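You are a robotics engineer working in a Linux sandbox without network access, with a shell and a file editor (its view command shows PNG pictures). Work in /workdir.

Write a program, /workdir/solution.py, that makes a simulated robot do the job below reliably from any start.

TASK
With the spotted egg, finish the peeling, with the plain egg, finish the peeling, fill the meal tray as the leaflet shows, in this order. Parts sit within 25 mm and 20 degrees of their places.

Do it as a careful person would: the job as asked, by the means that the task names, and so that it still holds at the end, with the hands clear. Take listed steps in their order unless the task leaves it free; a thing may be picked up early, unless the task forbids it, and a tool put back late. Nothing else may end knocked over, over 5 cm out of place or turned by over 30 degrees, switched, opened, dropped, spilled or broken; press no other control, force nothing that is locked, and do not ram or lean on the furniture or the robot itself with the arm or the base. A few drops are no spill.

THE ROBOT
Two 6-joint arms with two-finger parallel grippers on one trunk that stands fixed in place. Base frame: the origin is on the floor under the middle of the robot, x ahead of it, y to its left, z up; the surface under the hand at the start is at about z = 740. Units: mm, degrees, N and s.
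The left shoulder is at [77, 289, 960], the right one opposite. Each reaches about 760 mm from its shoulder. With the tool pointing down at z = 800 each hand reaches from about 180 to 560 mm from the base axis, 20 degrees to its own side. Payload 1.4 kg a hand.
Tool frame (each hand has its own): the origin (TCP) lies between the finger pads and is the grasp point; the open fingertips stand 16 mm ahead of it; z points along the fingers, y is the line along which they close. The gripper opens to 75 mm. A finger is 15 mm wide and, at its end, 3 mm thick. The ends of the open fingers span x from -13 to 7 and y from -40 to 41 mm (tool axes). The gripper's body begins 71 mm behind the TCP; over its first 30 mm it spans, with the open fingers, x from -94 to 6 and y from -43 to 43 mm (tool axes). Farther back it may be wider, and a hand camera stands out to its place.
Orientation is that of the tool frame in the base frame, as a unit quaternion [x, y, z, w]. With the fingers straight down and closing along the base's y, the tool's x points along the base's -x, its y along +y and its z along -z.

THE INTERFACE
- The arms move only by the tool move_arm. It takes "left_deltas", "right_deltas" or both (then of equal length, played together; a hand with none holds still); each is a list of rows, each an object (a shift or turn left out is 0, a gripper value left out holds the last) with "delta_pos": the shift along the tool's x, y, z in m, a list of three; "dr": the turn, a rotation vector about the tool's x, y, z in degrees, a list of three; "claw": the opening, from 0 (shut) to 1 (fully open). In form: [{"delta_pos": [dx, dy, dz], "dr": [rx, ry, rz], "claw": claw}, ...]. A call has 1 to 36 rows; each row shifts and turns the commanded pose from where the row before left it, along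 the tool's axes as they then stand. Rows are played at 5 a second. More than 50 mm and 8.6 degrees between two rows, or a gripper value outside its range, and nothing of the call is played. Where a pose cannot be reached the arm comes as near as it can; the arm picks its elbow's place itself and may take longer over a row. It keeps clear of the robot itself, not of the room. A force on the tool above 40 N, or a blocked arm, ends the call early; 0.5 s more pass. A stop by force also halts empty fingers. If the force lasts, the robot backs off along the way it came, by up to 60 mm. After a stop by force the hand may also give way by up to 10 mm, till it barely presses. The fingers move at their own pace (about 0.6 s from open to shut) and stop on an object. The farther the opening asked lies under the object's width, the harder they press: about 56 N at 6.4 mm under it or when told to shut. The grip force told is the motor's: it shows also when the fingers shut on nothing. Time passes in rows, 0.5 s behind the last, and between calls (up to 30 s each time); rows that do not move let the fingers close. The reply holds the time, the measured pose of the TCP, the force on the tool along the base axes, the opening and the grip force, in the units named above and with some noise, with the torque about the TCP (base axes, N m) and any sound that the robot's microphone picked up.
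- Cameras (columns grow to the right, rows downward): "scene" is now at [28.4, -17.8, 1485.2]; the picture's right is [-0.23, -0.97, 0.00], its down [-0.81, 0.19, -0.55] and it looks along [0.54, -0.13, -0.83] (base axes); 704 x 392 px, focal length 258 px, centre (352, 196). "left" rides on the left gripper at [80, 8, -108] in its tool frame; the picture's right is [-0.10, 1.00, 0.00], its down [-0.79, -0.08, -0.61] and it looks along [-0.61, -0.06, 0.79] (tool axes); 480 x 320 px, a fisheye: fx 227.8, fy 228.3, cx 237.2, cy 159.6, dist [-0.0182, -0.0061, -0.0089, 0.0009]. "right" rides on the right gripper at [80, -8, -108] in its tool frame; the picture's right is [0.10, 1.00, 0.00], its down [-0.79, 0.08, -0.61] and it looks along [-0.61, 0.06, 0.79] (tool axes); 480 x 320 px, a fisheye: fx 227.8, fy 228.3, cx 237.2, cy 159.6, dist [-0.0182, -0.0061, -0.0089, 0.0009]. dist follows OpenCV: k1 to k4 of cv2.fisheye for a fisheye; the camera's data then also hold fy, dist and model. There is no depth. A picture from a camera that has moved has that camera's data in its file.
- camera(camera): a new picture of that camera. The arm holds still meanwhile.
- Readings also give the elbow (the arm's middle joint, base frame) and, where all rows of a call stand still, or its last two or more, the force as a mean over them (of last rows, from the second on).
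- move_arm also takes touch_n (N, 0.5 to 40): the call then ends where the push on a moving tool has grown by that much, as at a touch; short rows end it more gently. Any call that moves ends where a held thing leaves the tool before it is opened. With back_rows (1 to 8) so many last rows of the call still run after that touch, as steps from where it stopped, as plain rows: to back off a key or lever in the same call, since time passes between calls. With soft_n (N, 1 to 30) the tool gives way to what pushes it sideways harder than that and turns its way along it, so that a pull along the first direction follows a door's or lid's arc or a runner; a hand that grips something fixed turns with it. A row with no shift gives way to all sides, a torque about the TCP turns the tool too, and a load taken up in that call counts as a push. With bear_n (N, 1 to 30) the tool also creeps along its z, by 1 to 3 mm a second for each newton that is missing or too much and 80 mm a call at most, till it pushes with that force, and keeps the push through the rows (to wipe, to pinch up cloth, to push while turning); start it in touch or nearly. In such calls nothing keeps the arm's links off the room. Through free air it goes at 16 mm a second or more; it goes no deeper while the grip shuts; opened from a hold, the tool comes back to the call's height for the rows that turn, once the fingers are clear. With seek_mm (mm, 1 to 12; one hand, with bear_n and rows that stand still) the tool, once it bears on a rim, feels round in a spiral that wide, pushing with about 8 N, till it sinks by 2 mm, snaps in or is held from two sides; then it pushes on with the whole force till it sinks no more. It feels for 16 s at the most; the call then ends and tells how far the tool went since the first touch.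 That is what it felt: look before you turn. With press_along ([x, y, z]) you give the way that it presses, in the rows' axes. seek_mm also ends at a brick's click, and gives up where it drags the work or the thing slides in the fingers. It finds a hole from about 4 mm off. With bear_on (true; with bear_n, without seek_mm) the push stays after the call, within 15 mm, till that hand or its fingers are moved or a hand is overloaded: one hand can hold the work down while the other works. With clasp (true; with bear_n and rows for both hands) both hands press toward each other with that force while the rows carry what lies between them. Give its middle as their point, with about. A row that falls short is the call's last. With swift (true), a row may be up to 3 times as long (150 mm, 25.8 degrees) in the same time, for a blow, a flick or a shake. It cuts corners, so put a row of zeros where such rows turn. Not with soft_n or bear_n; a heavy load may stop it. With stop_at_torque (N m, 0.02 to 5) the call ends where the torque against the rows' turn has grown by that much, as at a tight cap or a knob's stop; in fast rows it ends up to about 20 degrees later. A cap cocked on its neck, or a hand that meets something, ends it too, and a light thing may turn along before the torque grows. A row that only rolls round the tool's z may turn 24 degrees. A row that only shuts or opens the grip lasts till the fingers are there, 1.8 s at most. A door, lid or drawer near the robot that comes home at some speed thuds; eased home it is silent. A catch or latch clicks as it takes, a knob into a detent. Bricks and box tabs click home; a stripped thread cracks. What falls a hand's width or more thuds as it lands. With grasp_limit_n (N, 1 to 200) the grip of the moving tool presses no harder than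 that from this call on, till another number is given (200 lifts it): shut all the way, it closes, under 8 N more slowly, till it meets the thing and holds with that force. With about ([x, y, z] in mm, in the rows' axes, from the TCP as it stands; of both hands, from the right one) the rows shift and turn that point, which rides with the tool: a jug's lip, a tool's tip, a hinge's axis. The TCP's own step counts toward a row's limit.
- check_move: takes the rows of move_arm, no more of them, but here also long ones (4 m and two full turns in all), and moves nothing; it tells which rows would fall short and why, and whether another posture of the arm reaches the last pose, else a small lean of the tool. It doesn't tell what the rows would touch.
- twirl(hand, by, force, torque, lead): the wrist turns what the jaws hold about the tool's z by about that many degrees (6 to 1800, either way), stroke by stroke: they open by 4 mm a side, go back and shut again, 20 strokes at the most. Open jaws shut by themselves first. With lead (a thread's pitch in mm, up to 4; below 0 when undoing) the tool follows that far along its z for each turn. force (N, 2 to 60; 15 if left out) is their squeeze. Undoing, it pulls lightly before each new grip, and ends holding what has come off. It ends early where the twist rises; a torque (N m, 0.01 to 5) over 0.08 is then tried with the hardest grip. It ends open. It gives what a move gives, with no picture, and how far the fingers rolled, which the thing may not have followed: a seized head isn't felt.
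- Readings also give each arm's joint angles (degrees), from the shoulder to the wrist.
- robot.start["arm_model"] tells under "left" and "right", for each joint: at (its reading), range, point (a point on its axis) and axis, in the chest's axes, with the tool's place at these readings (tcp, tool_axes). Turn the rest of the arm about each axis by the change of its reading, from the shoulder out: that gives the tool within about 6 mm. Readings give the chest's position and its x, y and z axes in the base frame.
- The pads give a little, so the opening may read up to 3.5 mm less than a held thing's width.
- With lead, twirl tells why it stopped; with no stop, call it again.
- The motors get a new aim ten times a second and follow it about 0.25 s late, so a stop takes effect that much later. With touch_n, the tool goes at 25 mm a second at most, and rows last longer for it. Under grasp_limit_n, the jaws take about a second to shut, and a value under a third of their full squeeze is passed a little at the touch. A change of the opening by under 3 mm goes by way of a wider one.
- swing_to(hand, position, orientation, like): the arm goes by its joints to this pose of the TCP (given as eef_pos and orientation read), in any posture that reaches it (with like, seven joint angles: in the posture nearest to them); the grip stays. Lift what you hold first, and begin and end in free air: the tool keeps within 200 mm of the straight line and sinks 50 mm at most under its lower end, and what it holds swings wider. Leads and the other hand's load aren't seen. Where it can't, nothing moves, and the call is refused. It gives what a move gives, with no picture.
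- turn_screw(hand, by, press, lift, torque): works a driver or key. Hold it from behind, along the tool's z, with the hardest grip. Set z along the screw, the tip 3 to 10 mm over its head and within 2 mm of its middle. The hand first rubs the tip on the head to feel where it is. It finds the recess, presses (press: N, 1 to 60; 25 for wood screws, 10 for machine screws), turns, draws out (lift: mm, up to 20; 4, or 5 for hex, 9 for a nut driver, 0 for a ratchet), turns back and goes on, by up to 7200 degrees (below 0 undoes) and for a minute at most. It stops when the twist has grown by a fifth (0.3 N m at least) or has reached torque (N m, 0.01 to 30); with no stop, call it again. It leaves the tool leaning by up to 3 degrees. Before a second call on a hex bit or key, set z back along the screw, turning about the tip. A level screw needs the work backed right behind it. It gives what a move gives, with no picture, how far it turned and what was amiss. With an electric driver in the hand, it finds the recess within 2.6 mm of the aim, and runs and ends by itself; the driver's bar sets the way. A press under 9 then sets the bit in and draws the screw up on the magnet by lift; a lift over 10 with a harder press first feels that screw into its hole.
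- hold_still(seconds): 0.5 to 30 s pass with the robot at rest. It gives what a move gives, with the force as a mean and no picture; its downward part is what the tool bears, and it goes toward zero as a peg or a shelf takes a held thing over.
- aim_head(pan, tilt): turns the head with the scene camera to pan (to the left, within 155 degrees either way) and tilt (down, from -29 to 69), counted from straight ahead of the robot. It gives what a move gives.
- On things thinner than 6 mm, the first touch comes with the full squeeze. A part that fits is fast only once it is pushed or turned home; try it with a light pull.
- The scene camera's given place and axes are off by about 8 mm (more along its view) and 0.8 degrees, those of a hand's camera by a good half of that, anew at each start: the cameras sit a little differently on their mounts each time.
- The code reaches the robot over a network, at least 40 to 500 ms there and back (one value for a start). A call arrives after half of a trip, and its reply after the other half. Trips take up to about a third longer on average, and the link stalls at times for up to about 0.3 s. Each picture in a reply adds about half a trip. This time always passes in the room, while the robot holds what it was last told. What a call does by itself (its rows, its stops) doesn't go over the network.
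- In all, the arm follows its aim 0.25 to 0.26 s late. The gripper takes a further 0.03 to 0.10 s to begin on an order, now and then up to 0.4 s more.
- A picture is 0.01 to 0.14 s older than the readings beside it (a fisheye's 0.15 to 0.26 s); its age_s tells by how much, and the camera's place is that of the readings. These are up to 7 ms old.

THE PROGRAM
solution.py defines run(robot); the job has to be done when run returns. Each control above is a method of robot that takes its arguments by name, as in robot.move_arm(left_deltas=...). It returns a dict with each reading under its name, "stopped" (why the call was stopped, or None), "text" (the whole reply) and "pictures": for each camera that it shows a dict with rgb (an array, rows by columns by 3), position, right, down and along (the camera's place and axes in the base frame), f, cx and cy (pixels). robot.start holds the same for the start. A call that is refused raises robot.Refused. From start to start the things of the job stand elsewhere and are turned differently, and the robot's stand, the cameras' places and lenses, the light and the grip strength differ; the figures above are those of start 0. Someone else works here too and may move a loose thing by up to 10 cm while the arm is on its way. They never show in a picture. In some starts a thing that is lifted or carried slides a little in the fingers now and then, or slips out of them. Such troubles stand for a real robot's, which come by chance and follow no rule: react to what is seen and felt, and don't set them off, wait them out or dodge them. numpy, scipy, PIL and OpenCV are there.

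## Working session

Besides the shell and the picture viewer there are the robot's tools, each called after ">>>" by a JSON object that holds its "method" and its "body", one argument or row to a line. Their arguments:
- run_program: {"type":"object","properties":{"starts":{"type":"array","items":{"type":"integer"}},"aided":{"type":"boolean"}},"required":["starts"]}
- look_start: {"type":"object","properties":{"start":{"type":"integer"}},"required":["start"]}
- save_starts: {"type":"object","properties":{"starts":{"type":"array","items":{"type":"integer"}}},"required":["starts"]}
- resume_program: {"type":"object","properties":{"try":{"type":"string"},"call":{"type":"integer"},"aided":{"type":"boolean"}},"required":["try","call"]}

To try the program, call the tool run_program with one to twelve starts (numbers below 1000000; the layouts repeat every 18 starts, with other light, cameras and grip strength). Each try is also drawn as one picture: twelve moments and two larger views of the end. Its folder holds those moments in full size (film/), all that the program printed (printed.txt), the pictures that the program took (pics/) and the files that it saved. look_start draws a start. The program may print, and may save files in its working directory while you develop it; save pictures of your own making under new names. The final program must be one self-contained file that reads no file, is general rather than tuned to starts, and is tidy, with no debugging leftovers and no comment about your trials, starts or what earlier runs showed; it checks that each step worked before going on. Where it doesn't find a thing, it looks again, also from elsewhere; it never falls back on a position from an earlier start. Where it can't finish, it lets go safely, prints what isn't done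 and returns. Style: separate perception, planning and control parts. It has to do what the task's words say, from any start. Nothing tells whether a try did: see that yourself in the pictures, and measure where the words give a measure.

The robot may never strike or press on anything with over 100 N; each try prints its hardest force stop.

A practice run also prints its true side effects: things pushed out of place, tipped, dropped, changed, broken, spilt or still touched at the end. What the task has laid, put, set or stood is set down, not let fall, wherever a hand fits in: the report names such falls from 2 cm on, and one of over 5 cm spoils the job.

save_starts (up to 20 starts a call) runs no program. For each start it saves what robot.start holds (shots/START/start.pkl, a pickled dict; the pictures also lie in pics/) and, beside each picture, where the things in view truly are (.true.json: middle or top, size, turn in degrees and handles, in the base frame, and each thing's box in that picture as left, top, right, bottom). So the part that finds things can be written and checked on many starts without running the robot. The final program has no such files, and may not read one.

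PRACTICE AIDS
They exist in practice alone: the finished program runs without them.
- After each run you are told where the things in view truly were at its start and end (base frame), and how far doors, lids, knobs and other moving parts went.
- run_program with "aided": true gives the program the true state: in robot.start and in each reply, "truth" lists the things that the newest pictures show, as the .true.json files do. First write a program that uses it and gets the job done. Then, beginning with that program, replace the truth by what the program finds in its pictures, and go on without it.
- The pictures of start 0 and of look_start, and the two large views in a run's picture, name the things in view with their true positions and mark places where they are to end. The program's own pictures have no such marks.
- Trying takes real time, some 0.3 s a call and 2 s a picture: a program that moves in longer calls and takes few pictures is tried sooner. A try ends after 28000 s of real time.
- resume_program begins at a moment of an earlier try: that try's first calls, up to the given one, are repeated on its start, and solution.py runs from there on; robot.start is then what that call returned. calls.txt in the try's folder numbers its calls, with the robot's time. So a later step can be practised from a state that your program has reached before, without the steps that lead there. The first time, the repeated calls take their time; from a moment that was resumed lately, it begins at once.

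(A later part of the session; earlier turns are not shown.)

View /workdir/tmp/m0.png

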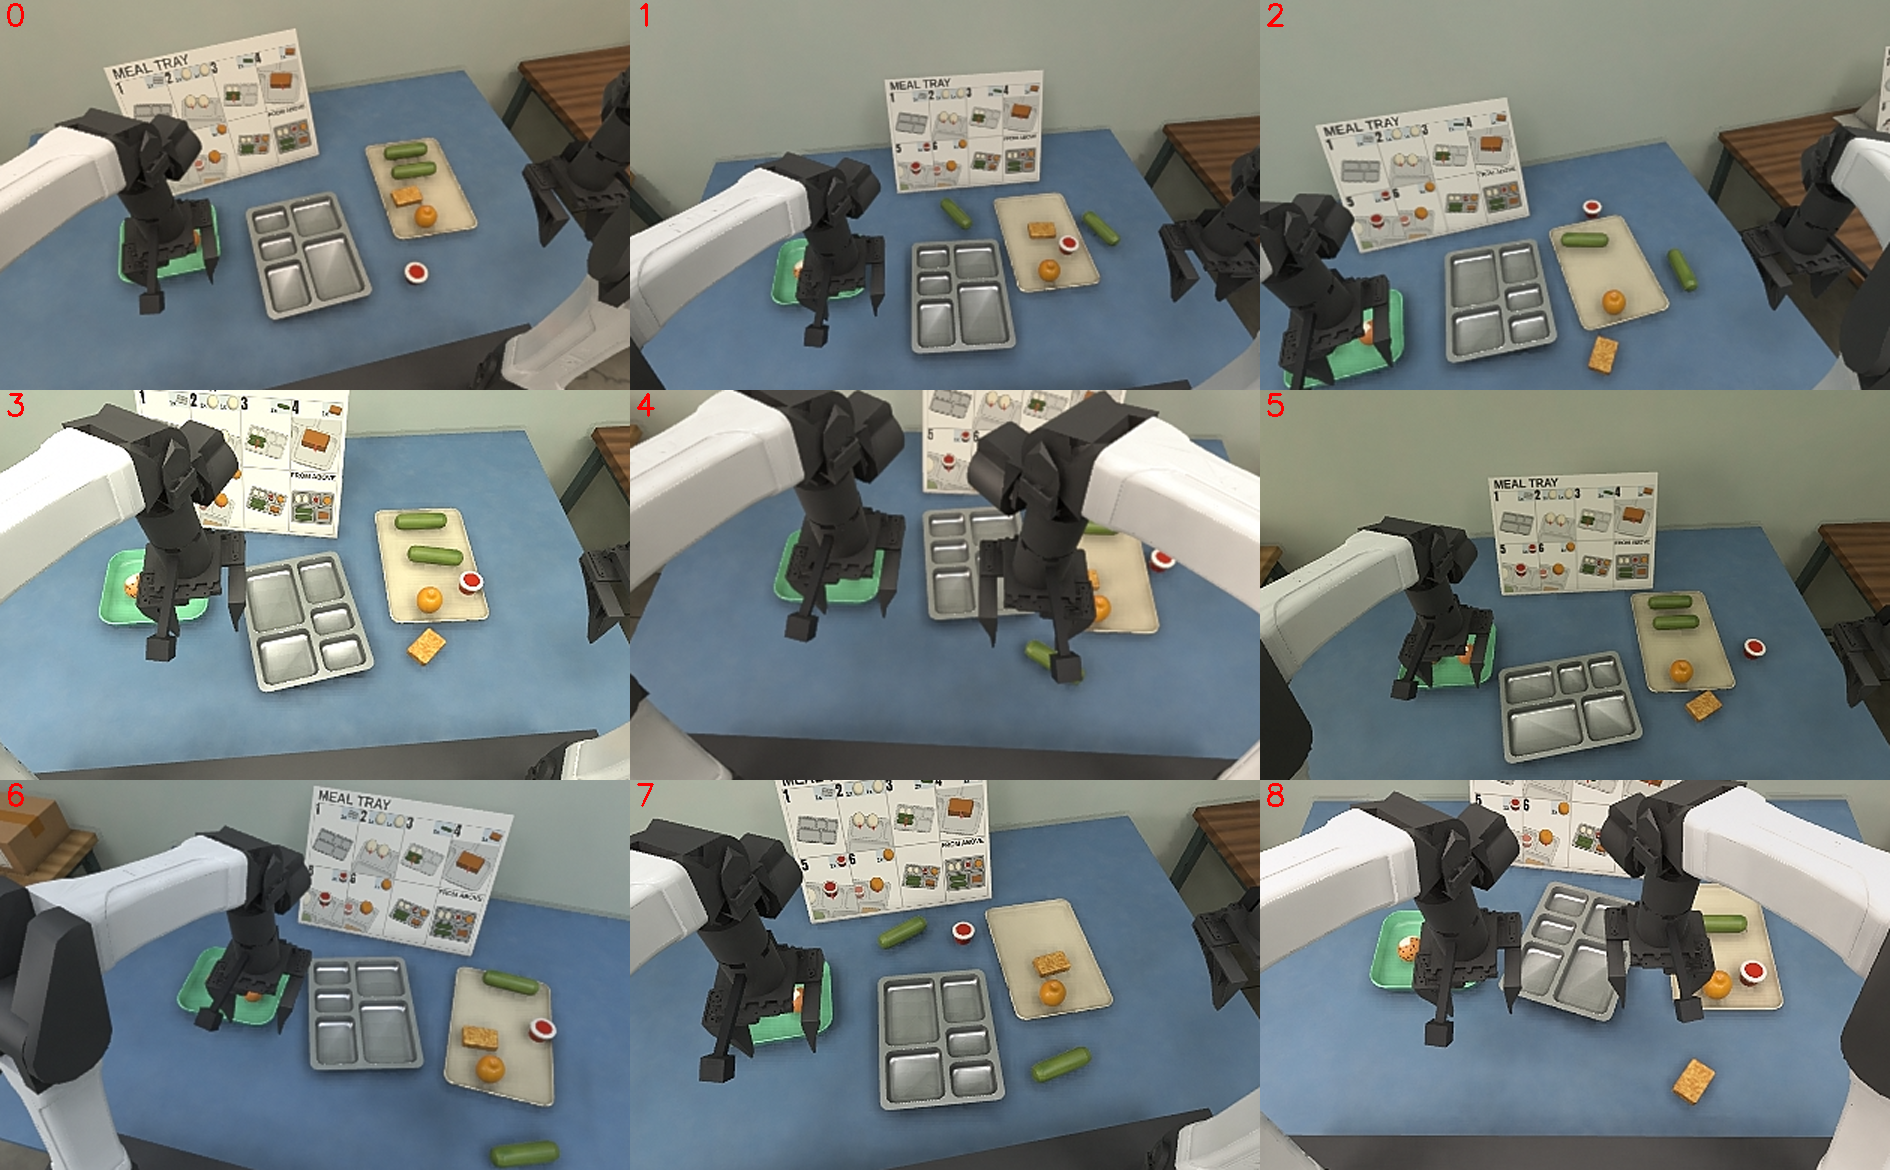

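View /workdir/tmp/m1.png

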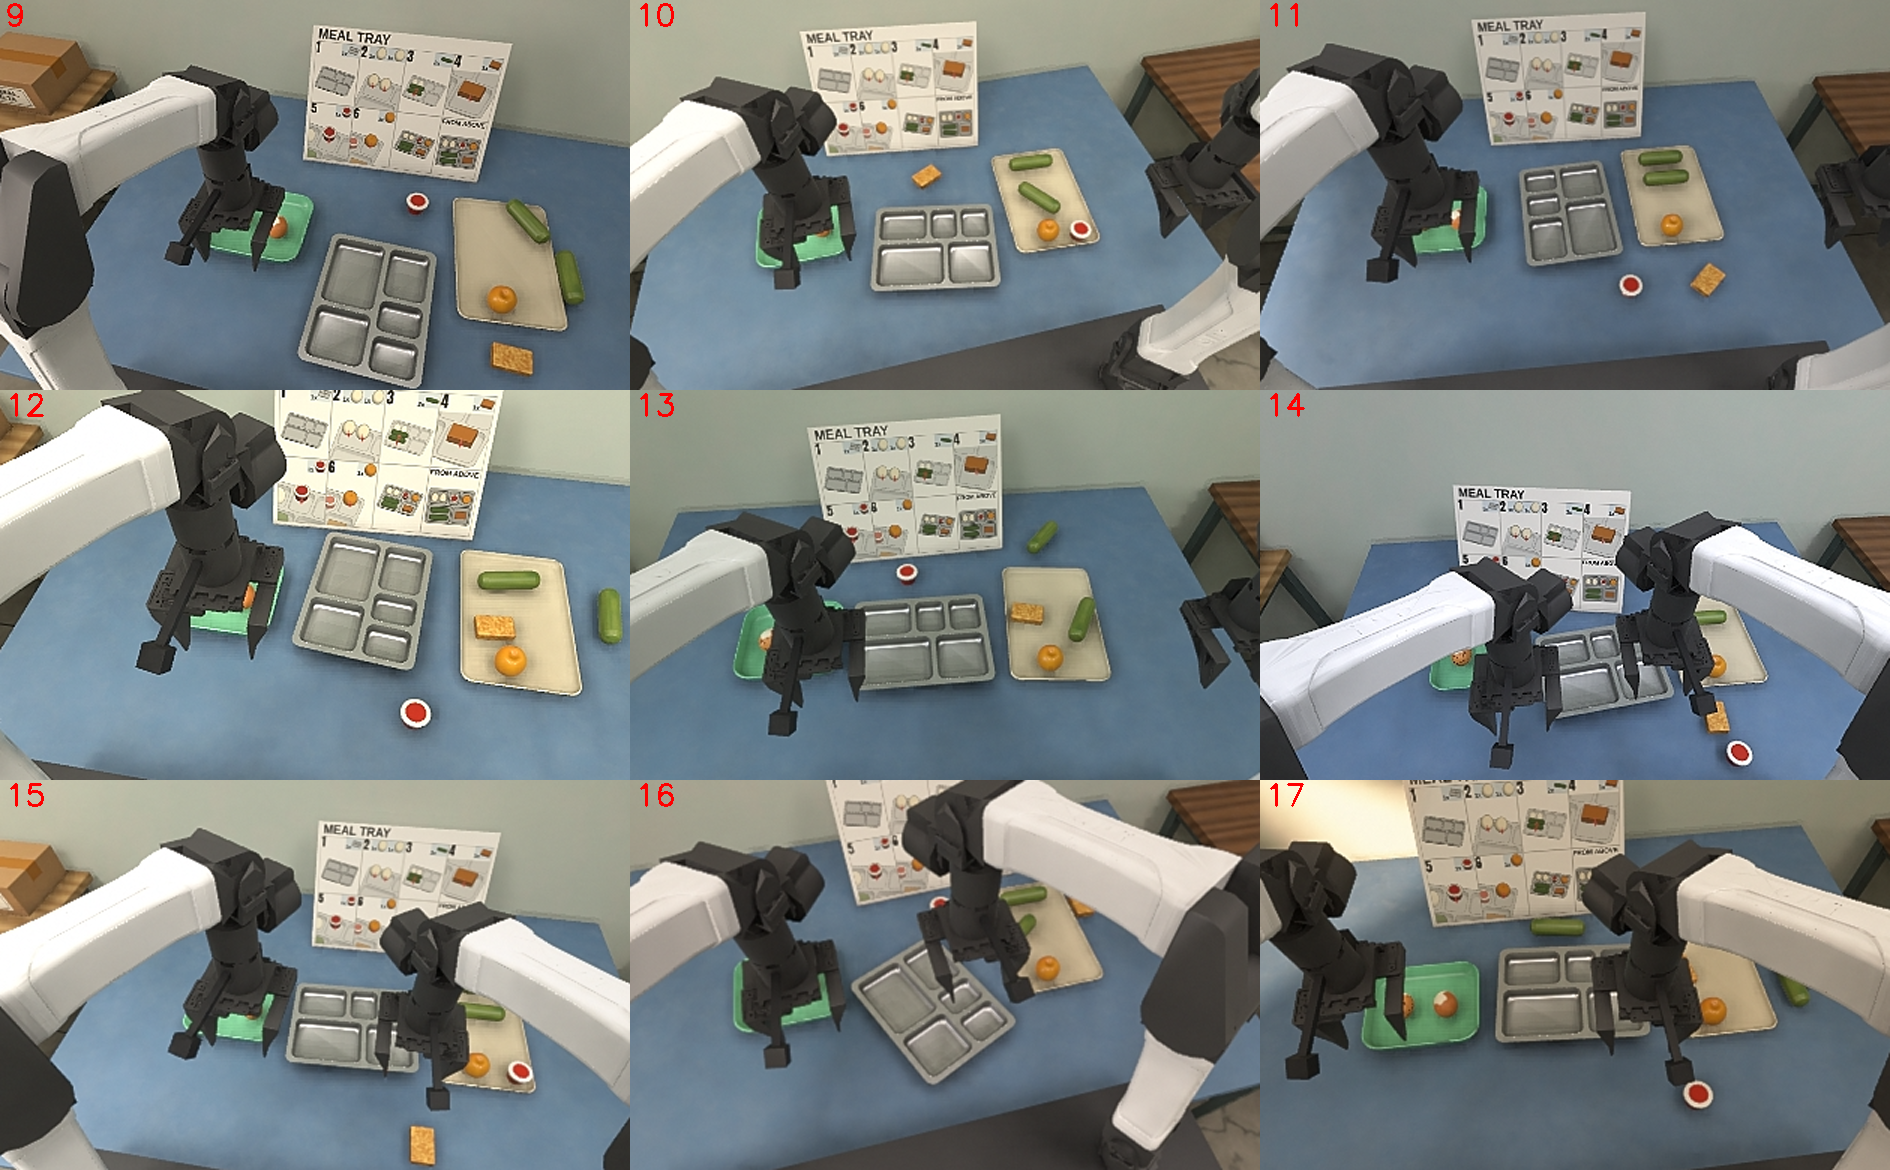

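```bash
cd /workdir; mkdir -p dev; cat > dev/lib0.py <<'E'
import numpy as np, cv2, pickle, json, time
from scipy.spatial.transform import Rotation as Rot
np.set_printoptions(precision=1, suppress=True, linewidth=160)
A = np.array
def unit(v):
    v = np.asarray(v, float); return v / np.linalg.norm(v)
def rz(a): return Rot.from_euler('z', a, degrees=True).as_matrix()
def ry(a): return Rot.from_euler('y', a, degrees=True).as_matrix()
def rx(a): return Rot.from_euler('x', a, degrees=True).as_matrix()
DOWN = np.diag([-1., 1., -1.])
def tool(yaw=0, pitch=0, roll=0):
    """pitch>0: fingers lean forward (away from the robot)"""
    return rz(yaw) @ ry(-pitch) @ DOWN @ rz(roll)
class Bot:
    def __init__(s, robot):
        s.r = robot; s.last = robot.start; s.cmd = {}; s.log = []
        for h in ('left', 'right'):
            s.cmd[h] = s.pose(h)
    def pose(s, h):
        return A(s.last[h + '_eef_pos'], float), Rot.from_quat(s.last[h + '_orientation']).as_matrix()
    def rows(s, h, p, R, n=None, step=40, astep=7.5, claw=None, frm=None):
        p0, R0 = frm or s.cmd[h]
        rv = Rot.from_matrix(R0.T @ R).as_rotvec(degrees=True)
        if n is None:
            n = max(1, int(np.ceil(np.linalg.norm(p - p0) / step)), int(np.ceil(np.linalg.norm(rv) / astep)))
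        out = []; Rc = R0
        for i in range(n):
            row = {'delta_pos': (Rc.T @ (p - p0) / n / 1000).tolist(), 'dr': (rv / n).tolist()}
            if claw is not None: row['claw'] = claw
            out.append(row); Rc = Rc @ Rot.from_rotvec(rv / n, degrees=True).as_matrix()
        return out
    def go(s, h, p, R, quiet=False, step=40, astep=7.5, claw=None, n=None, hold=0, **kw):
        p = A(p, float)
        rows = s.rows(h, p, R, n=n, step=step, astep=astep, claw=claw) + [{}] * hold
        for i in range(0, len(rows), 36):
            s.last = s.r.move_arm(**{h + '_deltas': rows[i:i + 36]}, **kw)
        s.cmd[h] = (p, R)
        if not quiet: s.tell(h)
        return s.last
    def tell(s, h):
        p, R = s.cmd[h]; q, Q = s.pose(h)
        print('t %.1f' % s.last['t'], h, 'cmd', p, 'err', q - p, 'rot', Rot.from_matrix(Q @ R.T).as_rotvec(degrees=True), 'F', s.last[h + '_ft_force'], 'op', s.last[h + '_opening'], s.last[h + '_grasp_force'], 'stop', s.last['stopped'], list(s.last.get('pictures', {})))
    def pic(s, c):
        s.last = {**s.last, **s.r.camera(camera=c)}
        return s.last['pictures'][c]
E
cat > dev/e1.py <<'E'
def run(robot):
    b = Bot(robot)
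    print(robot.start.keys()); print(robot.start.get('truth'))
    r = b.go('left', [300, 420, 1000], tool(0))
    print(r['text']); print(r.keys())
    r = robot.camera(camera='scene'); print(r['text']); print(r.keys())
    r = robot.aim_head(pan=0, tilt=40); print(r['text'])
    b.pic('scene')
    # leaflet
    b.go('left', [480, 80, 960], tool(0, 20)); b.pic('left')
    b.go('left', [620, 60, 920], tool(0, 20)); b.pic('left')
    b.go('left', [660, 120, 900], tool(0, 10)); b.pic('left')
    b.go('left', [660, -20, 900], tool(0, 10)); b.pic('left')
    b.go('left', [660, -20, 820], tool(0, 10)); b.pic('left')
    b.go('left', [660, 100, 820], tool(0, 10)); b.pic('left')
    b.go('left', [560, 180, 900], tool(0, 0)); b.pic('left')
    b.go('left', [560, 180, 840], tool(0, 0)); b.pic('left')
    b.go('left', [560, 220, 820], tool(0, 0)); b.pic('left')
    b.go('left', [560, 138, 820], tool(0, 0)); b.pic('left')
    b.go('left', [540, 138, 820], tool(60, 0)); b.pic('left')
    b.go('left', [540, 220, 820], tool(-60, 0)); b.pic('left')
    b.go('left', [400, 300, 960], tool(0, 0))
E
cat dev/lib0.py dev/e1.py > solution.py
python3 - <<'E'
import pickle,numpy as np
d=pickle.load(open('/workdir/shots/0/start.pkl','rb'))
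p=d['pictures']['scene']
def ray(u,v): return p['along']+p['right']*(u-p['cx'])/p['f']+p['down']*(v-p['cy'])/p['f']
for u,v in[(352,144),(260,167),(337,60),(210,85)]:
    r=ray(u,v); print(p['position']+r*(740-p['position'][2])/r[2], p['position']+r*(860-p['position'][0])/r[0])
E
```

```text
[ 753.56555788 -191.73381444  740.        ] [ 860.         -217.26253447  630.6250505 ]
[717.71529932 171.94339184 740.        ] [860.         211.10918686 586.17988451]
[1378.16221358 -259.06952746  740.        ] [ 860.         -166.44821153 1026.07593076]
[1301.85343947  387.21795758  740.        ] [860.         246.68782742 998.56397485]
```

```bash
cd /workdir; sed -i 's/\[660, /[635, /' dev/e1.py; cat dev/lib0.py dev/e1.py > solution.py
```

```text
(no output)
```

>>> {"method": "run_program", "body": {
  "starts": [0],
  "aided": true
}}

```text
start 0: the program ran to its end; ended at 25 s after 29 calls; force stops 0; side effects: none; picture: runs/003_start0/film.png
truly, at the start (base frame, mm): spotted egg middle [540.0, 220.0, 765.0], turned -16.0 degrees; plain egg middle [535.0, 138.0, 765.0], turned 9.0 degrees; steel meal tray middle [449.0, -105.0, 753.0], turned 2.0 degrees; rice cake roll middle [680.0, -426.0, 762.0], turned -93.0 degrees; rice cake roll middle [612.0, -422.0, 762.0], turned -93.0 degrees; fried tempeh middle [542.0, -378.0, 753.0], turned -88.0 degrees; chilli sauce tub middle [338.0, -320.0, 754.0], turned 16.0 degrees; tangerine middle [468.0, -394.0, 767.0], turned -93.0 degrees; green peeling dish middle [540.0, 180.0, 755.0], turned -90.0 degrees; serving platter middle [575.0, -420.0, 747.0], turned -93.0 degrees
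truly, at the end (base frame, mm): spotted egg middle [540.0, 220.0, 765.0], turned -16.0 degrees; plain egg middle [535.0, 138.0, 765.0], turned 9.0 degrees; steel meal tray middle [449.0, -105.0, 753.0], turned 2.0 degrees; rice cake roll middle [680.0, -426.0, 762.0], turned -93.0 degrees; rice cake roll middle [612.0, -422.0, 762.0], turned -93.0 degrees; fried tempeh middle [542.0, -378.0, 753.0], turned -88.0 degrees; chilli sauce tub middle [338.0, -320.0, 754.0], turned 16.0 degrees; tangerine middle [468.0, -394.0, 767.0], turned -93.0 degrees; green peeling dish middle [540.0, 180.0, 755.0], turned -90.0 degrees; serving platter middle [575.0, -420.0, 747.0], turned -93.0 degrees
ght_elbow', "left joints allow a turn about the tool's z of", 'chest position', 'chest axes', 'head pan, tilt', 'truth', 'pictures'])
taken
dict_keys(['stopped', 'text', 'taken', 'truth', 'pictures'])
t: 3.6
left_eef_pos: [299.6, 419.4, 1001.5]
left_orientation: [0.0, 1.0, 0.005, 0.0]
left_ft_force: [-0.7, -0.5, -0.8]
left_torque: [0.02, 0.03, 0.0]
left_opening: 74.8
left_grasp_force: 0.0
left_joint angles: [-22.5, 7.6, 0.0, 91.6, 80.5, 90.5, -22.5]
left_elbow: [110.3, 320.5, 1222.7]
right_eef_pos: [240.7, -490.5, 992.7]
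right_orientation: [0.0, 1.0, -0.007, -0.002]
right_ft_force: [0.5, -0.3, 0.3]
right_torque: [-0.04, -0.01, 0.02]
right_opening: 74.7
right_grasp_force: 0.1
right_joint angles: [-39.9, 4.6, 0.0, 97.0, 78.1, 90.8, -39.8]
right_elbow: [90.5, -325.5, 1222.7]
chest position: [0.0, 0.2, 960.1]
chest axes: [[1.0, 0.0, 0.0], [0.0, 1.0, 0.0], [0.0, 0.0, 1.0]]
head pan, tilt: [0.1, 39.9]
t 6.4 left cmd [480.  80. 960.] err [0.5 0.1 1.3] rot [-0.2 -0.   0.2] F [0.4, -0.3, 0.3] op 74.8 0.1 stop None []
t 7.5 left cmd [620.  60. 920.] err [-91.6  13.9  25.2] rot [-0.  -0.   0.1] F [-0.2, -0.1, 0.3] op 74.8 0.0 stop None []
t 8.4 left cmd [635. 120. 900.] err [-105.   -36.1   42.9] rot [ 0.1 -8.9  0.4] F [1.3, -0.6, -0.3] op 74.8 0.0 stop None []
t 9.3 left cmd [635. -20. 900.] err [-106.9  103.5   37.6] rot [ 0.4 -8.2  0.2] F [1.0, 0.6, 0.3] op 74.8 0.0 stop None []
t 10.4 left cmd [635. -20. 820.] err [-95.4 103.8  42.3] rot [ 0.1 -8.8  0.2] F [-0.9, -0.1, 0.3] op 74.8 0.1 stop None []
t 11.7 left cmd [635. 100. 820.] err [-94.7 102.8  38.5] rot [ 0.3 -8.3  0.3] F [1.8, -0.4, 0.1] op 74.8 0.1 stop None []
t 13.2 left cmd [560. 180. 900.] err [-104.9  102.    25.6] rot [ 0.  -8.5  0.1] F [2.3, 0.3, 0.6] op 74.8 0.0 stop None []
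t 14.3 left cmd [560. 180. 840.] err [-97.8 101.9  32.5] rot [ 0.1 -8.7  0. ] F [-0.8, 0.2, 0.2] op 74.8 0.1 stop None []
t 15.4 left cmd [560. 220. 820.] err [-93.8 102.4  32.8] rot [ 0.  -8.7  0.1] F [-1.5, 0.4, 0.3] op 74.8 0.1 stop None []
t 16.7 left cmd [560. 138. 820.] err [-95.1 103.1  28.1] rot [-0.3 -8.5  0. ] F [-2.6, -0.1, 0.1] op 74.8 0.1 stop None []
t 19.0 left cmd [540. 138. 820.] err [-94.8 102.1  24.4] rot [ 0.3 -7.9 -0.2] F [-0.5, -0.2, 0.5] op 74.8 0.0 stop None []
t 22.9 left cmd [540. 220. 820.] err [-95.5 100.9  25.4] rot [ 0.1 -8.   0.4] F [0.8, -0.1, 0.0] op 74.8 0.0 stop None []
t 25.2 left cmd [400. 300. 960.] err [-113.7  102.3    1.6] rot [ 0.1 -8.1 -0.5] F [0.0, 0.0, -0.4] op 74.8 0.0 stop None []
```

```bash
cd /workdir; ls runs/003_start0 runs/003_start0/*/; head -c 7000 runs/003_start0/printed.txt; cat runs/003_start0/calls.txt | cut -c1-250
```

```text
runs/003_start0:
calls.txt
film
film.png
pics
printed.txt
solution.py

runs/003_start0/film/:
00_0s.png
01_2s.png
02_2s.png
03_4s.png
04_4s.png
05_9s.png
06_9s.png
07_14s.png
08_14s.png
09_23s.png
10_23s.png
11_25s.png

runs/003_start0/pics/:
000_left.json
000_left.png
000_right.json
000_right.png
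000_scene.json
000_scene.png
002_scene.json
002_scene.png
004_scene.json
004_scene.png
006_left.json
006_left.png
008_left.json
008_left.png
010_left.json
010_left.png
013_left.json
013_left.png
015_left.json
015_left.png
017_left.json
017_left.png
019_left.json
019_left.png
021_left.json
021_left.png
024_left.json
024_left.png
026_left.json
026_left.png
028_left.json
028_left.png
031_left.json
031_left.png
dict_keys(['stopped', 'text', 't', 'left_eef_pos', 'left_orientation', 'left_ft_force', 'left_torque', 'left_opening', 'left_grasp_force', 'left_joint angles', 'left_elbow', 'right_eef_pos', 'right_orientation', 'right_ft_force', 'right_torque', 'right_opening', 'right_grasp_force', 'right_joint angles', 'right_elbow', 'chest position', 'chest axes', 'head pan, tilt', 'truth', 'pictures', 'arm_model'])
[{'name': 'spotted egg', 'centre': [540.0, 220.0, 765.0], 'size': [57.0, 44.0, 45.0], 'yaw': -16.0, 'tilt': 26, 'foot_top_z': [733.0, 798.0]}, {'name': 'plain egg', 'centre': [535.0, 138.0, 765.0], 'size': [57.0, 44.0, 45.0], 'yaw': 9.0, 'tilt': 26, 'foot_top_z': [733.0, 798.0]}, {'name': 'steel meal tray', 'centre': [449.0, -105.0, 753.0], 'size': [280.0, 216.0, 26.0], 'yaw': 2.0, 'tilt': 0, 'foot_top_z': [740.0, 766.0]}, {'name': 'rice cake roll', 'centre': [680.0, -426.0, 762.0], 'size': [118.0, 37.0, 35.0], 'yaw': -93.0, 'tilt': 0, 'foot_top_z': [744.0, 779.0]}, {'name': 'rice cake roll', 'centre': [612.0, -422.0, 762.0], 'size': [118.0, 37.0, 35.0], 'yaw': -93.0, 'tilt': 0, 'foot_top_z': [744.0, 779.0]}, {'name': 'fried tempeh', 'centre': [542.0, -378.0, 753.0], 'size': [68.0, 44.0, 19.0], 'yaw': -88.0, 'tilt': 0, 'foot_top_z': [744.0, 763.0]}, {'name': 'chilli sauce tub', 'centre': [338.0, -320.0, 754.0], 'size': [48.0, 48.0, 29.0], 'yaw': 16.0, 'tilt': 0, 'foot_top_z':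 [740.0, 769.0]}, {'name': 'tangerine', 'centre': [468.0, -394.0, 767.0], 'size': [52.0, 52.0, 46.0], 'yaw': -93.0, 'tilt': 4, 'foot_top_z': [742.0, 792.0]}, {'name': 'green peeling dish', 'centre': [540.0, 180.0, 755.0], 'size': [210.0, 180.0, 30.0], 'yaw': -90.0, 'tilt': 0, 'foot_top_z': [740.0, 770.0]}, {'name': 'serving platter', 'centre': [575.0, -420.0, 747.0], 'size': [200.0, 300.0, 14.0], 'yaw': -93.0, 'tilt': 0, 'foot_top_z': [740.0, 754.0]}]
t 2.2 left cmd [ 300.  420. 1000.] err [-0.7 -0.8  1.5] rot [0.5 0.  0. ] F [-0.1, -1.6, -1.4] op 74.8 0.0 stop None []
t: 2.2
left_eef_pos: [299.3, 419.2, 1001.5]
left_orientation: [0.0, 1.0, 0.004, 0.0]
left_ft_force: [-0.1, -1.6, -1.4]
left_torque: [-0.01, -0.05, 0.05]
left_opening: 74.8
left_grasp_force: 0.0
left_joint angles: [-22.5, 7.6, 0.0, 91.6, 80.6, 90.5, -22.5]
left_elbow: [110.3, 320.5, 1222.7]
right_eef_pos: [240.8, -490.3, 992.7]
right_orientation: [0.0, 1.0, -0.007, -0.002]
right_ft_force: [0.2, -0.4, -0.4]
right_torque: [-0.01, 0.01, -0.01]
right_opening: 74.7
right_grasp_force: 0.1
right_joint angles: [-39.8, 4.6, 0.0, 97.0, 78.1, 90.8, -39.8]
right_elbow: [90.5, -325.5, 1222.7]
left joints allow a turn about the tool's z of: [100.0, -150.0]
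chest position: [0.0, 0.2, 960.1]
chest axes: [[1.0, 0.0, 0.0], [0.0, 1.0, 0.0], [0.0, 0.0, 1.0]]
head pan, tilt: [-13.5, 56.4]
dict_keys(['stopped', 'text', 't', 'left_eef_pos', 'left_orientation', 'left_ft_force', 'left_torque', 'left_opening', 'left_grasp_force', 'left_joint angles', 'left_elbow', 'right_eef_pos', 'right_orientation', 'right_ft_force', 'right_torque', 'right_opening', 'right_grasp_force', 'right_joint angles', 'right_elbow', "left joints allow a turn about the tool's z of", 'chest position', 'chest axes', 'head pan, tilt', 'truth', 'pictures'])
taken
dict_keys(['stopped', 'text', 'taken', 'truth', 'pictures'])
t: 3.6
left_eef_pos: [299.6, 419.4, 1001.5]
left_orientation: [0.0, 1.0, 0.005, 0.0]
left_ft_force: [-0.7, -0.5, -0.8]
left_torque: [0.02, 0.03, 0.0]
left_opening: 74.8
left_grasp_force: 0.0
left_joint angles: [-22.5, 7.6, 0.0, 91.6, 80.5, 90.5, -22.5]
left_elbow: [110.3, 320.5, 1222.7]
right_eef_pos: [240.7, -490.5, 992.7]
right_orientation: [0.0, 1.0, -0.007, -0.002]
right_ft_force: [0.5, -0.3, 0.3]
right_torque: [-0.04, -0.01, 0.02]
right_opening: 74.7
right_grasp_force: 0.1
right_joint angles: [-39.9, 4.6, 0.0, 97.0, 78.1, 90.8, -39.8]
right_elbow: [90.5, -325.5, 1222.7]
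chest position: [0.0, 0.2, 960.1]
chest axes: [[1.0, 0.0, 0.0], [0.0, 1.0, 0.0], [0.0, 0.0, 1.0]]
head pan, tilt: [0.1, 39.9]
t 6.4 left cmd [480.  80. 960.] err [0.5 0.1 1.3] rot [-0.2 -0.   0.2] F [0.4, -0.3, 0.3] op 74.8 0.1 stop None []
t 7.5 left cmd [620.  60. 920.] err [-91.6  13.9  25.2] rot [-0.  -0.   0.1] F [-0.2, -0.1, 0.3] op 74.8 0.0 stop None []
t 8.4 left cmd [635. 120. 900.] err [-105.   -36.1   42.9] rot [ 0.1 -8.9  0.4] F [1.3, -0.6, -0.3] op 74.8 0.0 stop None []
t 9.3 left cmd [635. -20. 900.] err [-106.9  103.5   37.6] rot [ 0.4 -8.2  0.2] F [1.0, 0.6, 0.3] op 74.8 0.0 stop None []
t 10.4 left cmd [635. -20. 820.] err [-95.4 103.8  42.3] rot [ 0.1 -8.8  0.2] F [-0.9, -0.1, 0.3] op 74.8 0.1 stop None []
t 11.7 left cmd [635. 100. 820.] err [-94.7 102.8  38.5] rot [ 0.3 -8.3  0.3] F [1.8, -0.4, 0.1] op 74.8 0.1 stop None []
t 13.2 left cmd [560. 180. 900.] err [-104.9  102.    25.6] rot [ 0.  -8.5  0.1] F [2.3, 0.3, 0.6] op 74.8 0.0 stop None []
t 14.3 left cmd [560. 180. 840.] err [-97.8 101.9  32.5] rot [ 0.1 -8.7  0. ] F [-0.8, 0.2, 0.2] op 74.8 0.1 stop None []
t 15.4 left cmd [560. 220. 820.] err [-93.8 102.4  32.8] rot [ 0.  -8.7  0.1] F [-1.5, 0.4, 0.3] op 74.8 0.1 stop None []
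t 16.7 left cmd [560. 138. 820.] err [-95.1 103.1  28.1] rot [-0.3 -8.5  0. ] F [-2.6, -0.1, 0.1] op 74.8 0.1 stop None []
t 19.0 left cmd [540. 138. 820.] err [-94.8 102.1  24.4] rot [ 0.3 -7.9 -0.2] F [-0.5, -0.2, 0.5] op 74.8 0.0 stop None []
t 22.9 left cmd [540. 220. 820.] err [-95.5 100.9  25.4] rot [ 0.1 -8.   0.4] F [0.8, -0.1, 0.0] op 74.8 0.0 stop None []
t 25.2 left cmd [400. 300. 960.] err [-113.7  102.3    1.6] rot [ 0.1 -8.1 -0.5] F [0.0, 0.0, -0.4] op 74.8 0.0 stop None []
1 2.2 s move_arm
2 2.2 s camera
3 3.6 s aim_head
4 3.6 s camera
5 6.4 s move_arm
6 6.5 s camera
7 7.5 s move_arm
8 7.5 s camera
9 8.4 s move_arm
10 8.4 s camera
11 9.3 s move_arm
12 9.3 s camera
13 10.4 s move_arm
14 10.5 s camera
15 11.7 s move_arm
16 11.8 s camera
17 13.2 s move_arm
18 13.2 s camera
19 14.3 s move_arm
20 14.3 s camera
21 15.4 s move_arm
22 15.4 s camera
23 16.7 s move_arm
24 16.8 s camera
25 19.0 s move_arm
26 19.1 s camera
27 22.9 s move_arm
28 22.9 s camera
29 25.2 s move_arm
```

View /workdir/runs/003_start0/film.png

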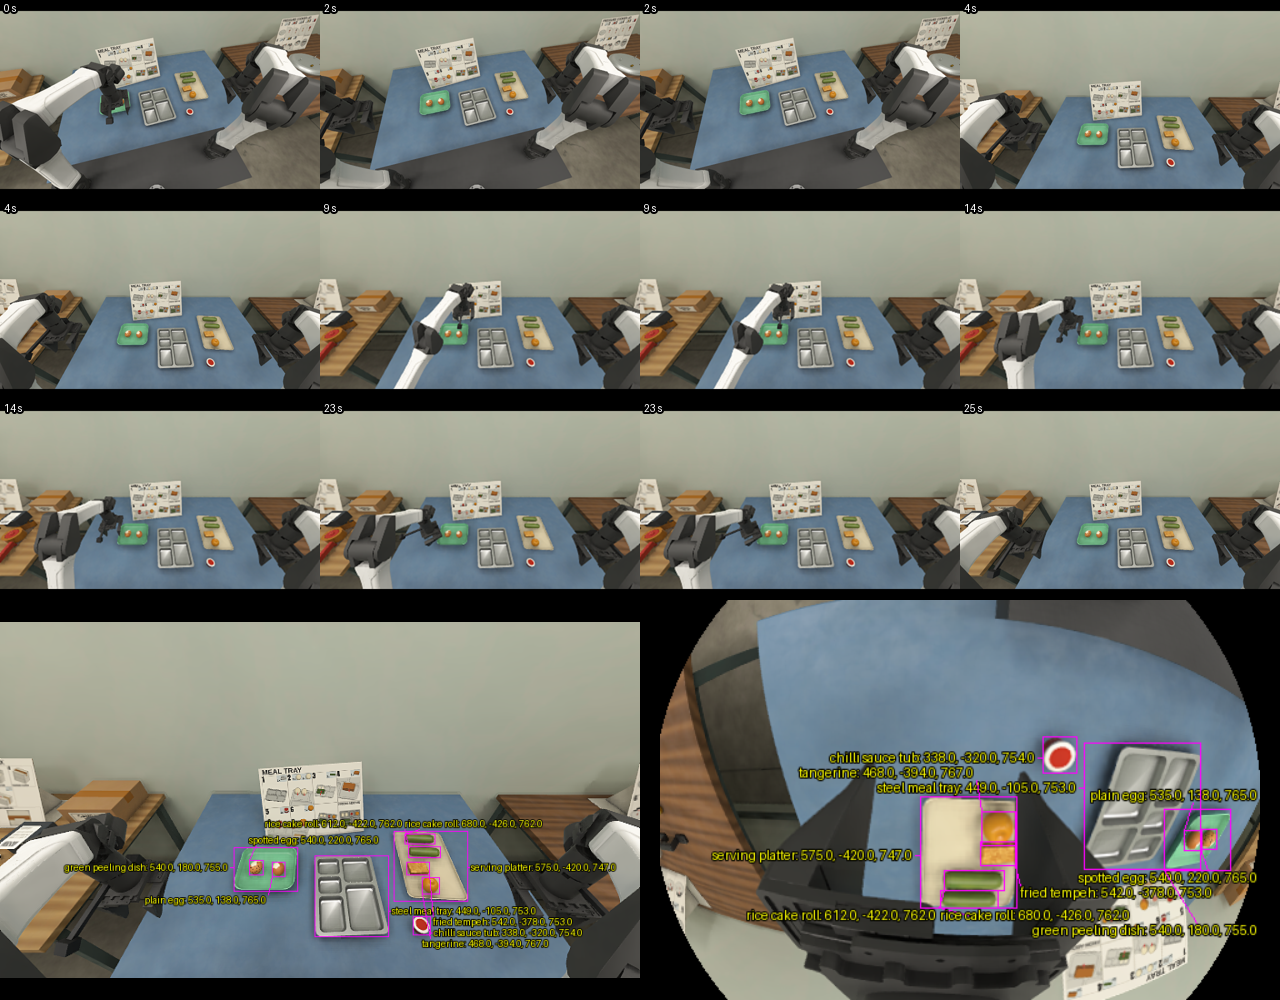

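```bash
cd /workdir; cat > dev/kin.py <<'E'
import pickle, numpy as np
from scipy.spatial.transform import Rotation as Rot
np.set_printoptions(precision=2, suppress=True, linewidth=160)
def fk(m, q, want=False):
    R=np.eye(3); t=np.zeros(3); pts=[]; axs=[]
    for i in range(7):
        if i==2: continue
        a=np.array(m['axis'][i]); a/=np.linalg.norm(a); p=np.array(m['point'][i])
        pts.append(R@p+t); axs.append(R@a)
        Ri=Rot.from_rotvec(a*(q[i]-m['at'][i]),degrees=True).as_matrix()
        t=R@(p-Ri@p)+t; R=R@Ri
    out=R@np.array(m['tcp'])+t, R@np.array(m['tool_axes']).T
    return (out,pts,axs) if want else out
if __name__=='__main__':
    for s in (0,1,5):
        d=pickle.load(open(f'shots/{s}/start.pkl','rb'))
        for h in('left','right'):
            m=d['arm_model'][h]
            (p,R),pts,axs=fk(m,[0,0,0,90,90,90,0],True)
            print(h,p,R.round(3).tolist())
            for a,b in zip(pts,axs): print('   ',a,b)
    m=pickle.load(open(f'shots/0/start.pkl','rb'))['arm_model']['left']
    print(fk(m,[-22.5, 7.6, 0.0, 91.6, 80.6, 90.5, -22.5]))
E
python3 dev/kin.py
```

```text
left [281.01 300.    83.77] [[-1.0, 0.0, -0.0], [0.0, 1.0, -0.0], [0.0, -0.0, -1.0]]
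    [ 60.  300.  -40.9] [ 0.  0. -1.]
    [ 79.94 299.97   0.  ] [0. 1. 0.]
    [ 80.   300.02 264.03] [ 0.  1. -0.]
    [325.03 299.92 324.02] [ 0.  1. -0.]
    [364.45 300.01 250.05] [ 1. -0. -0.]
    [324.95 299.99 214.72] [0. 0. 1.]
right [ 280.99 -300.03   83.71] [[-1.0, -0.0, -0.0], [0.0, 1.0, 0.0], [0.0, 0.0, -1.0]]
    [  60.  -300.   -40.9] [0. 0. 1.]
    [  80.02 -299.94    0.  ] [-0.  1.  0.]
    [  80.   -299.99  264.05] [-0.  1. -0.]
    [ 324.98 -299.95  324.01] [-0.  1.  0.]
    [ 364.45 -299.97  249.99] [-1.  0.  0.]
    [ 324.94 -300.03  214.71] [-0.  0. -1.]
left [281.03 300.01  83.75] [[-1.0, -0.0, 0.0], [-0.0, 1.0, 0.0], [-0.0, 0.0, -1.0]]
    [ 60.  300.  -40.9] [ 0.  0. -1.]
    [ 80.03 300.     0.  ] [0. 1. 0.]
    [ 79.96 299.97 263.93] [0. 1. 0.]
    [325.03 299.97 323.96] [0. 1. 0.]
    [364.49 299.93 249.98] [ 1. -0.  0.]
    [324.99 300.   214.66] [-0. -0.  1.]
right [ 280.94 -299.97   83.67] [[-1.0, 0.0, -0.0], [0.0, 1.0, 0.0], [0.0, 0.0, -1.0]]
    [  60.  -300.   -40.9] [0. 0. 1.]
    [  80.05 -299.97    0.  ] [-0.  1.  0.]
    [  80.02 -300.03  264.01] [-0.  1.  0.]
    [ 325.05 -299.97  323.99] [-0.  1. -0.]
    [ 364.51 -299.95  249.95] [-1. -0.  0.]
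    [ 324.99 -299.97  214.69] [-0.  0. -1.]
left [281.   300.    83.72] [[-1.0, 0.0, 0.0], [0.0, 1.0, 0.0], [-0.0, 0.0, -1.0]]
    [ 60.  300.  -40.9] [ 0.  0. -1.]
    [ 80.02 299.93   0.  ] [-0.  1.  0.]
    [ 79.96 299.98 263.97] [-0.  1. -0.]
    [325.02 299.97 323.96] [-0.  1. -0.]
    [364.55 299.99 249.98] [ 1.  0. -0.]
    [324.97 299.98 214.76] [-0. -0.  1.]
right [ 281.01 -300.01   83.69] [[-1.0, 0.0, 0.0], [0.0, 1.0, -0.0], [0.0, -0.0, -1.0]]
    [  60.  -300.   -40.9] [0. 0. 1.]
    [  80.03 -299.96    0.  ] [-0.  1.  0.]
    [  80.02 -299.94  263.96] [-0.  1. -0.]
    [ 325.04 -299.98  323.97] [-0.  1.  0.]
    [ 364.58 -300.02  249.98] [-1.  0. -0.]
    [ 325.07 -300.03  214.67] [ 0. -0. -1.]
(array([299.28, 418.87,  41.5 ]), array([[-1.  ,  0.  , -0.  ],
       [ 0.  ,  1.  ,  0.01],
       [ 0.  ,  0.01, -1.  ]]))
```

```bash
cd /workdir; cat >> dev/lib0.py <<'E'
SIDE = {'left': 1, 'right': -1}
LIM = A([[-148, 173], [-88, 118], [2, 175], [-88, 88], [2, 178], [-118, 118]], float)
def ik(h, p, R):
    """joints (6), spare reach in mm"""
    sg = SIDE[h]
    W = p - 166.3 * R[:, 2] - 44 * R[:, 0] - A([60, 300 * sg, 960])
    phi = np.arctan2(W[1], W[0])
    e = A([np.cos(phi), np.sin(phi), 0]); n = A([-e[1], e[0], 0])
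    z = R[:, 2]
    pit = np.arctan2(z @ e, -z[2])
    d = np.sin(pit) * e + A([0, 0, -np.cos(pit)])
    a5 = np.cos(pit) * e + A([0, 0, np.sin(pit)])
    J = W - 74 * d
    r, zz = J @ e - 20, J[2]
    L1, L2 = 264., np.hypot(245, 60); D = np.hypot(r, zz)
    spare = L1 + L2 - D; D = min(D, L1 + L2 - 1e-6)
    q2 = np.degrees(np.arctan2(r, zz) - np.arccos(np.clip((L1**2 + D**2 - L2**2) / (2 * L1 * D), -1, 1)))
    q3 = 180 - np.degrees(np.arccos(np.clip((L1**2 + L2**2 - D**2) / (2 * L1 * L2), -1, 1))) + np.degrees(np.arctan2(60, 245))
    q4 = 180 - np.degrees(pit) - q2 - q3
    q5 = 90 + sg * np.degrees(np.arcsin(z @ n))
    x0 = -a5; y0 = np.cross(z, x0)
    q6 = -sg * np.degrees(np.arctan2(R[:, 0] @ y0, R[:, 0] @ x0))
    return A([-sg * np.degrees(phi), q2, q3, q4, q5, q6]), spare
def margin(h, p, R):
    q, spare = ik(h, A(p, float), R)
    return min(spare, (q - LIM[:, 0]).min(), (LIM[:, 1] - q).min())
def azim(h, p): return np.degrees(np.arctan2(p[1] - 300 * SIDE[h], p[0] - 60))
E
cat > tmp/t.py <<'E'
import sys; sys.path.insert(0,'dev')
from lib0 import *
from kin import fk
d=pickle.load(open('shots/0/start.pkl','rb'))
for h in SIDE:
  for q in ([10,40,0,70,30,70,50],[-30,60,0,50,-20,120,-70]):
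    p,R=fk(d['arm_model'][h],q); print(h,q,ik(h,p+[0,0,960],R))
print(ik('left',A([528.4,73.9,945.2]),tool(0,20)))
for pit in range(0,91,15):
    print(pit,[max([r for r in range(200,900,2) if margin('left',[60+r,300,z],tool(0,pit))>2],default=0) for z in (760,800,850,900,950)])
E
python3 tmp/t.py
```

```text
left [10, 40, 0, 70, 30, 70, 50] (array([ 9.99, 40.  , 70.01, 30.  , 69.99, 49.99]), np.float64(60.919614086894))
left [-30, 60, 0, 50, -20, 120, -70] (array([-29.99,  60.01,  50.  , -20.01, 120.01, -70.  ]), np.float64(25.58998579427083))
right [10, 40, 0, 70, 30, 70, 50] (array([ 9.99, 40.01, 69.99, 30.  , 69.99, 50.  ]), np.float64(60.87712987707147))
right [-30, 60, 0, 50, -20, 120, -70] (array([-30.  ,  60.01,  49.98, -19.99, 120.  , -70.  ]), np.float64(25.561478629279918))
(array([26.53, 61.69, 18.3 , 81.97, 98.79, 25.13]), np.float64(0.40511510454439303))
0 [488, 482, 472, 448, 410]
15 [552, 546, 536, 520, 496]
30 [614, 610, 602, 586, 566]
45 [672, 670, 664, 652, 636]
60 [718, 720, 718, 710, 698]
75 [746, 750, 754, 752, 746]
90 [750, 760, 770, 774, 772]
```

```bash
cd /workdir; python3 - <<'E'
s=open('dev/lib0.py').read()
s=s.replace("""        p = A(p, float)
        rows =""","""        p = A(p, float)
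        if margin(h, p, R) < 1: print('UNREACHABLE', h, p, ik(h, p, R)); return None
        rows =""")
s=s.replace("""        s.last = {**s.last, **s.r.camera(camera=c)}""","""        s.last = {**s.last, **s.r.camera(camera=c)}
        print('pic', c)""")
open('dev/lib0.py','w').write(s)
E
cat > dev/e1.py <<'E'
def run(robot):
    b = Bot(robot)
    b.go('left', [420, 200, 960], tool(-10, 30))
    for y,z in ((140,930),(40,930),(-60,930),(-90,850),(20,850),(140,850)):
        b.go('left', [680, y, z], tool(-20 if y<0 else -10, 62), hold=1); b.pic('left')
    b.go('left', [560, 180, 900], tool(0, 20), hold=1); b.pic('left')
    b.go('left', [560, 180, 830], tool(0, 20), hold=1); b.pic('left')
    b.go('left', [570, 220, 810], tool(0, 25), hold=1); b.pic('left')
    b.go('left', [570, 138, 810], tool(0, 25), hold=1); b.pic('left')
    b.go('left', [550, 138, 810], tool(-18, 20, 90), hold=1); b.pic('left')
    b.go('left', [550, 220, 810], tool(-10, 20, 90), hold=1); b.pic('left')
    b.go('left', [550, 220, 810], tool(-10, 20, 0), hold=1)
    b.go('left', [550, 220, 810], tool(-10, 20, -90), hold=1); b.pic('left')
    b.go('left', [550, 138, 810], tool(-18, 20, -90), hold=1); b.pic('left')
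    b.go('left', [400, 300, 960], tool(0, 0))
E
cat dev/lib0.py dev/e1.py > solution.py
```

```text
(no output)
```

>>> {"method": "run_program", "body": {
  "starts": [0],
  "aided": true
}}

```text
start 0: the program ran to its end; ended at 31 s after 29 calls; force stops 0; side effects: none; picture: runs/004_start0/film.png
truly, at the start (base frame, mm): spotted egg middle [540.0, 220.0, 765.0], turned -16.0 degrees; plain egg middle [535.0, 138.0, 765.0], turned 9.0 degrees; steel meal tray middle [449.0, -105.0, 753.0], turned 2.0 degrees; rice cake roll middle [680.0, -426.0, 762.0], turned -93.0 degrees; rice cake roll middle [612.0, -422.0, 762.0], turned -93.0 degrees; fried tempeh middle [542.0, -378.0, 753.0], turned -88.0 degrees; chilli sauce tub middle [338.0, -320.0, 754.0], turned 16.0 degrees; tangerine middle [468.0, -394.0, 767.0], turned -93.0 degrees; green peeling dish middle [540.0, 180.0, 755.0], turned -90.0 degrees; serving platter middle [575.0, -420.0, 747.0], turned -93.0 degrees
truly, at the end (base frame, mm): spotted egg middle [544.0, 256.0, 765.0], turned 26.0 degrees; plain egg middle [538.0, 186.0, 765.0], turned -53.0 degrees; steel meal tray middle [449.0, -105.0, 753.0], turned 2.0 degrees; rice cake roll middle [680.0, -426.0, 762.0], turned -93.0 degrees; rice cake roll middle [612.0, -422.0, 762.0], turned -93.0 degrees; fried tempeh middle [542.0, -378.0, 753.0], turned -88.0 degrees; chilli sauce tub middle [338.0, -320.0, 754.0], turned 16.0 degrees; tangerine middle [468.0, -394.0, 767.0], turned -93.0 degrees; green peeling dish middle [540.0, 180.0, 755.0], turned -90.0 degrees; serving platter middle [575.0, -420.0, 747.0], turned -93.0 degrees
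t 1.6 left cmd [420. 200. 960.] err [ 0.4  0.7 -1.2] rot [0.3 0.3 0.2] F [1.3, -2.2, -0.1] op 74.8 0.0 stop None []
t 3.8 left cmd [680. 140. 930.] err [-4.9  0.1  2.5] rot [-0.   0.5 -0.1] F [-1.1, 0.8, -0.4] op 74.8 0.1 stop None []
pic left
t 5.3 left cmd [680.  40. 930.] err [-1.6  1.1  4.3] rot [-0.  -0.1 -0.2] F [0.3, -0.2, -0.1] op 74.8 0.1 stop None []
pic left
UNREACHABLE left [680. -60. 930.] (array([ 32.3,  76.5,  13.8,  28.3, 100.8,   5.8]), np.float64(-6.417769697366566))
pic left
UNREACHABLE left [680. -90. 850.] (array([ 34.7,  85.4,  13.8,  19.7, 102.9,   7. ]), np.float64(-10.334291608592707))
pic left
t 7.0 left cmd [680.  20. 850.] err [0.1 2.4 4.6] rot [ 0.   0.1 -0. ] F [1.1, -0.7, 0.3] op 74.8 0.2 stop None []
pic left
t 8.5 left cmd [680. 140. 850.] err [-0.6  1.4 -1.7] rot [0.1 0.4 0.4] F [1.5, -0.5, 0.3] op 74.8 0.0 stop None []
pic left
t 10.6 left cmd [560. 180. 900.] err [-2.2 -0.3  2.9] rot [ 0.1 -0.6 -0.1] F [-2.0, 0.4, -0.2] op 74.8 0.0 stop None []
pic left
t 11.9 left cmd [560. 180. 830.] err [-0.5  0.9  4.5] rot [ 0.1 -0.6  0. ] F [-0.1, 0.2, 0.3] op 74.8 0.1 stop None []
pic left
t 13.2 left cmd [570. 220. 810.] err [-2.5  0.3 -1.5] rot [0.2 0.5 0.2] F [3.4, -0.1, -0.5] op 74.8 0.1 stop None []
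pic left
t 14.7 left cmd [570. 138. 810.] err [-1.   0.4  3. ] rot [-0.2 -0.1 -0. ] F [1.6, 0.1, 0.2] op 74.8 0.0 stop None []
pic left
t 18.6 left cmd [550. 138. 810.] err [ 0.5  3.  -2.9] rot [0.2 0.3 0.7] F [1.5, -0.3, 0.5] op 74.8 0.0 stop None []
pic left
t 20.1 left cmd [550. 220. 810.] err [-1.2  0.7 -5.2] rot [0.3 0.5 0.2] F [0.5, 0.0, -0.4] op 74.8 0.1 stop None []
pic left
t 23.4 left cmd [550. 220. 810.] err [-0.2  0.8  0.4] rot [-0.  -0.1 -0.6] F [0.3, 0.3, 0.8] op 74.8 0.1 stop None []
t 26.6 left cmd [550. 220. 810.] err [-2.5  0.5 -4.3] rot [ 0.2  0.8 -0.5] F [1.2, 0.9, -1.3] op 74.8 0.0 stop None []
pic left
t 28.1 left cmd [550. 138. 810.] err [-1.2  2.   0. ] rot [-0.4 -0.3 -0.1] F [-0.8, 0.0, 0.1] op 74.8 0.0 stop None []
pic left
t 30.9 left cmd [400. 300. 960.] err [ 0.4 -2.  -4. ] rot [ 0.   0.6 -0.1] F [-0.2, -0.4, -1.2] op 74.8 0.1 stop None []
```

```bash
cd /workdir; cat > dev/mont.py <<'E'
import sys,glob,cv2,numpy as np,os
# usage: mont.py out cols scale [crop x0,y0,x1,y1|-] [rot] files...
out,cols,sc,crop,rot=sys.argv[1],int(sys.argv[2]),float(sys.argv[3]),sys.argv[4],int(sys.argv[5])
ims=[]
for f in sys.argv[6:]:
    im=cv2.imread(f)
    if crop!='-':
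        a=list(map(int,crop.split(','))); im=im[a[1]:a[3],a[0]:a[2]]
    if rot and 'scene' not in f: im=im[::-1,::-1]
    im=cv2.resize(im,None,fx=sc,fy=sc,interpolation=cv2.INTER_CUBIC)
    cv2.putText(im,os.path.basename(f)[:-4],(4,16),0,0.55,(0,255,255),2); ims.append(im)
H=max(i.shape[0] for i in ims);W=max(i.shape[1] for i in ims)
ims=[cv2.copyMakeBorder(i,0,H-i.shape[0],0,W-i.shape[1],0) for i in ims]
while len(ims)%cols: ims.append(ims[0]*0)
cv2.imwrite(out,np.vstack([np.hstack(ims[i:i+cols]) for i in range(0,len(ims),cols)]))
E
F=($(ls runs/004_start0/pics/*left.png)); python3 dev/mont.py tmp/a.png 2 2 - 1 ${F[1]} ${F[2]} ${F[5]} ${F[6]}; python3 dev/mont.py tmp/b.png 3 1.9 90,20,390,240 1 ${F[@]:7}
```

```text
(no output)
```

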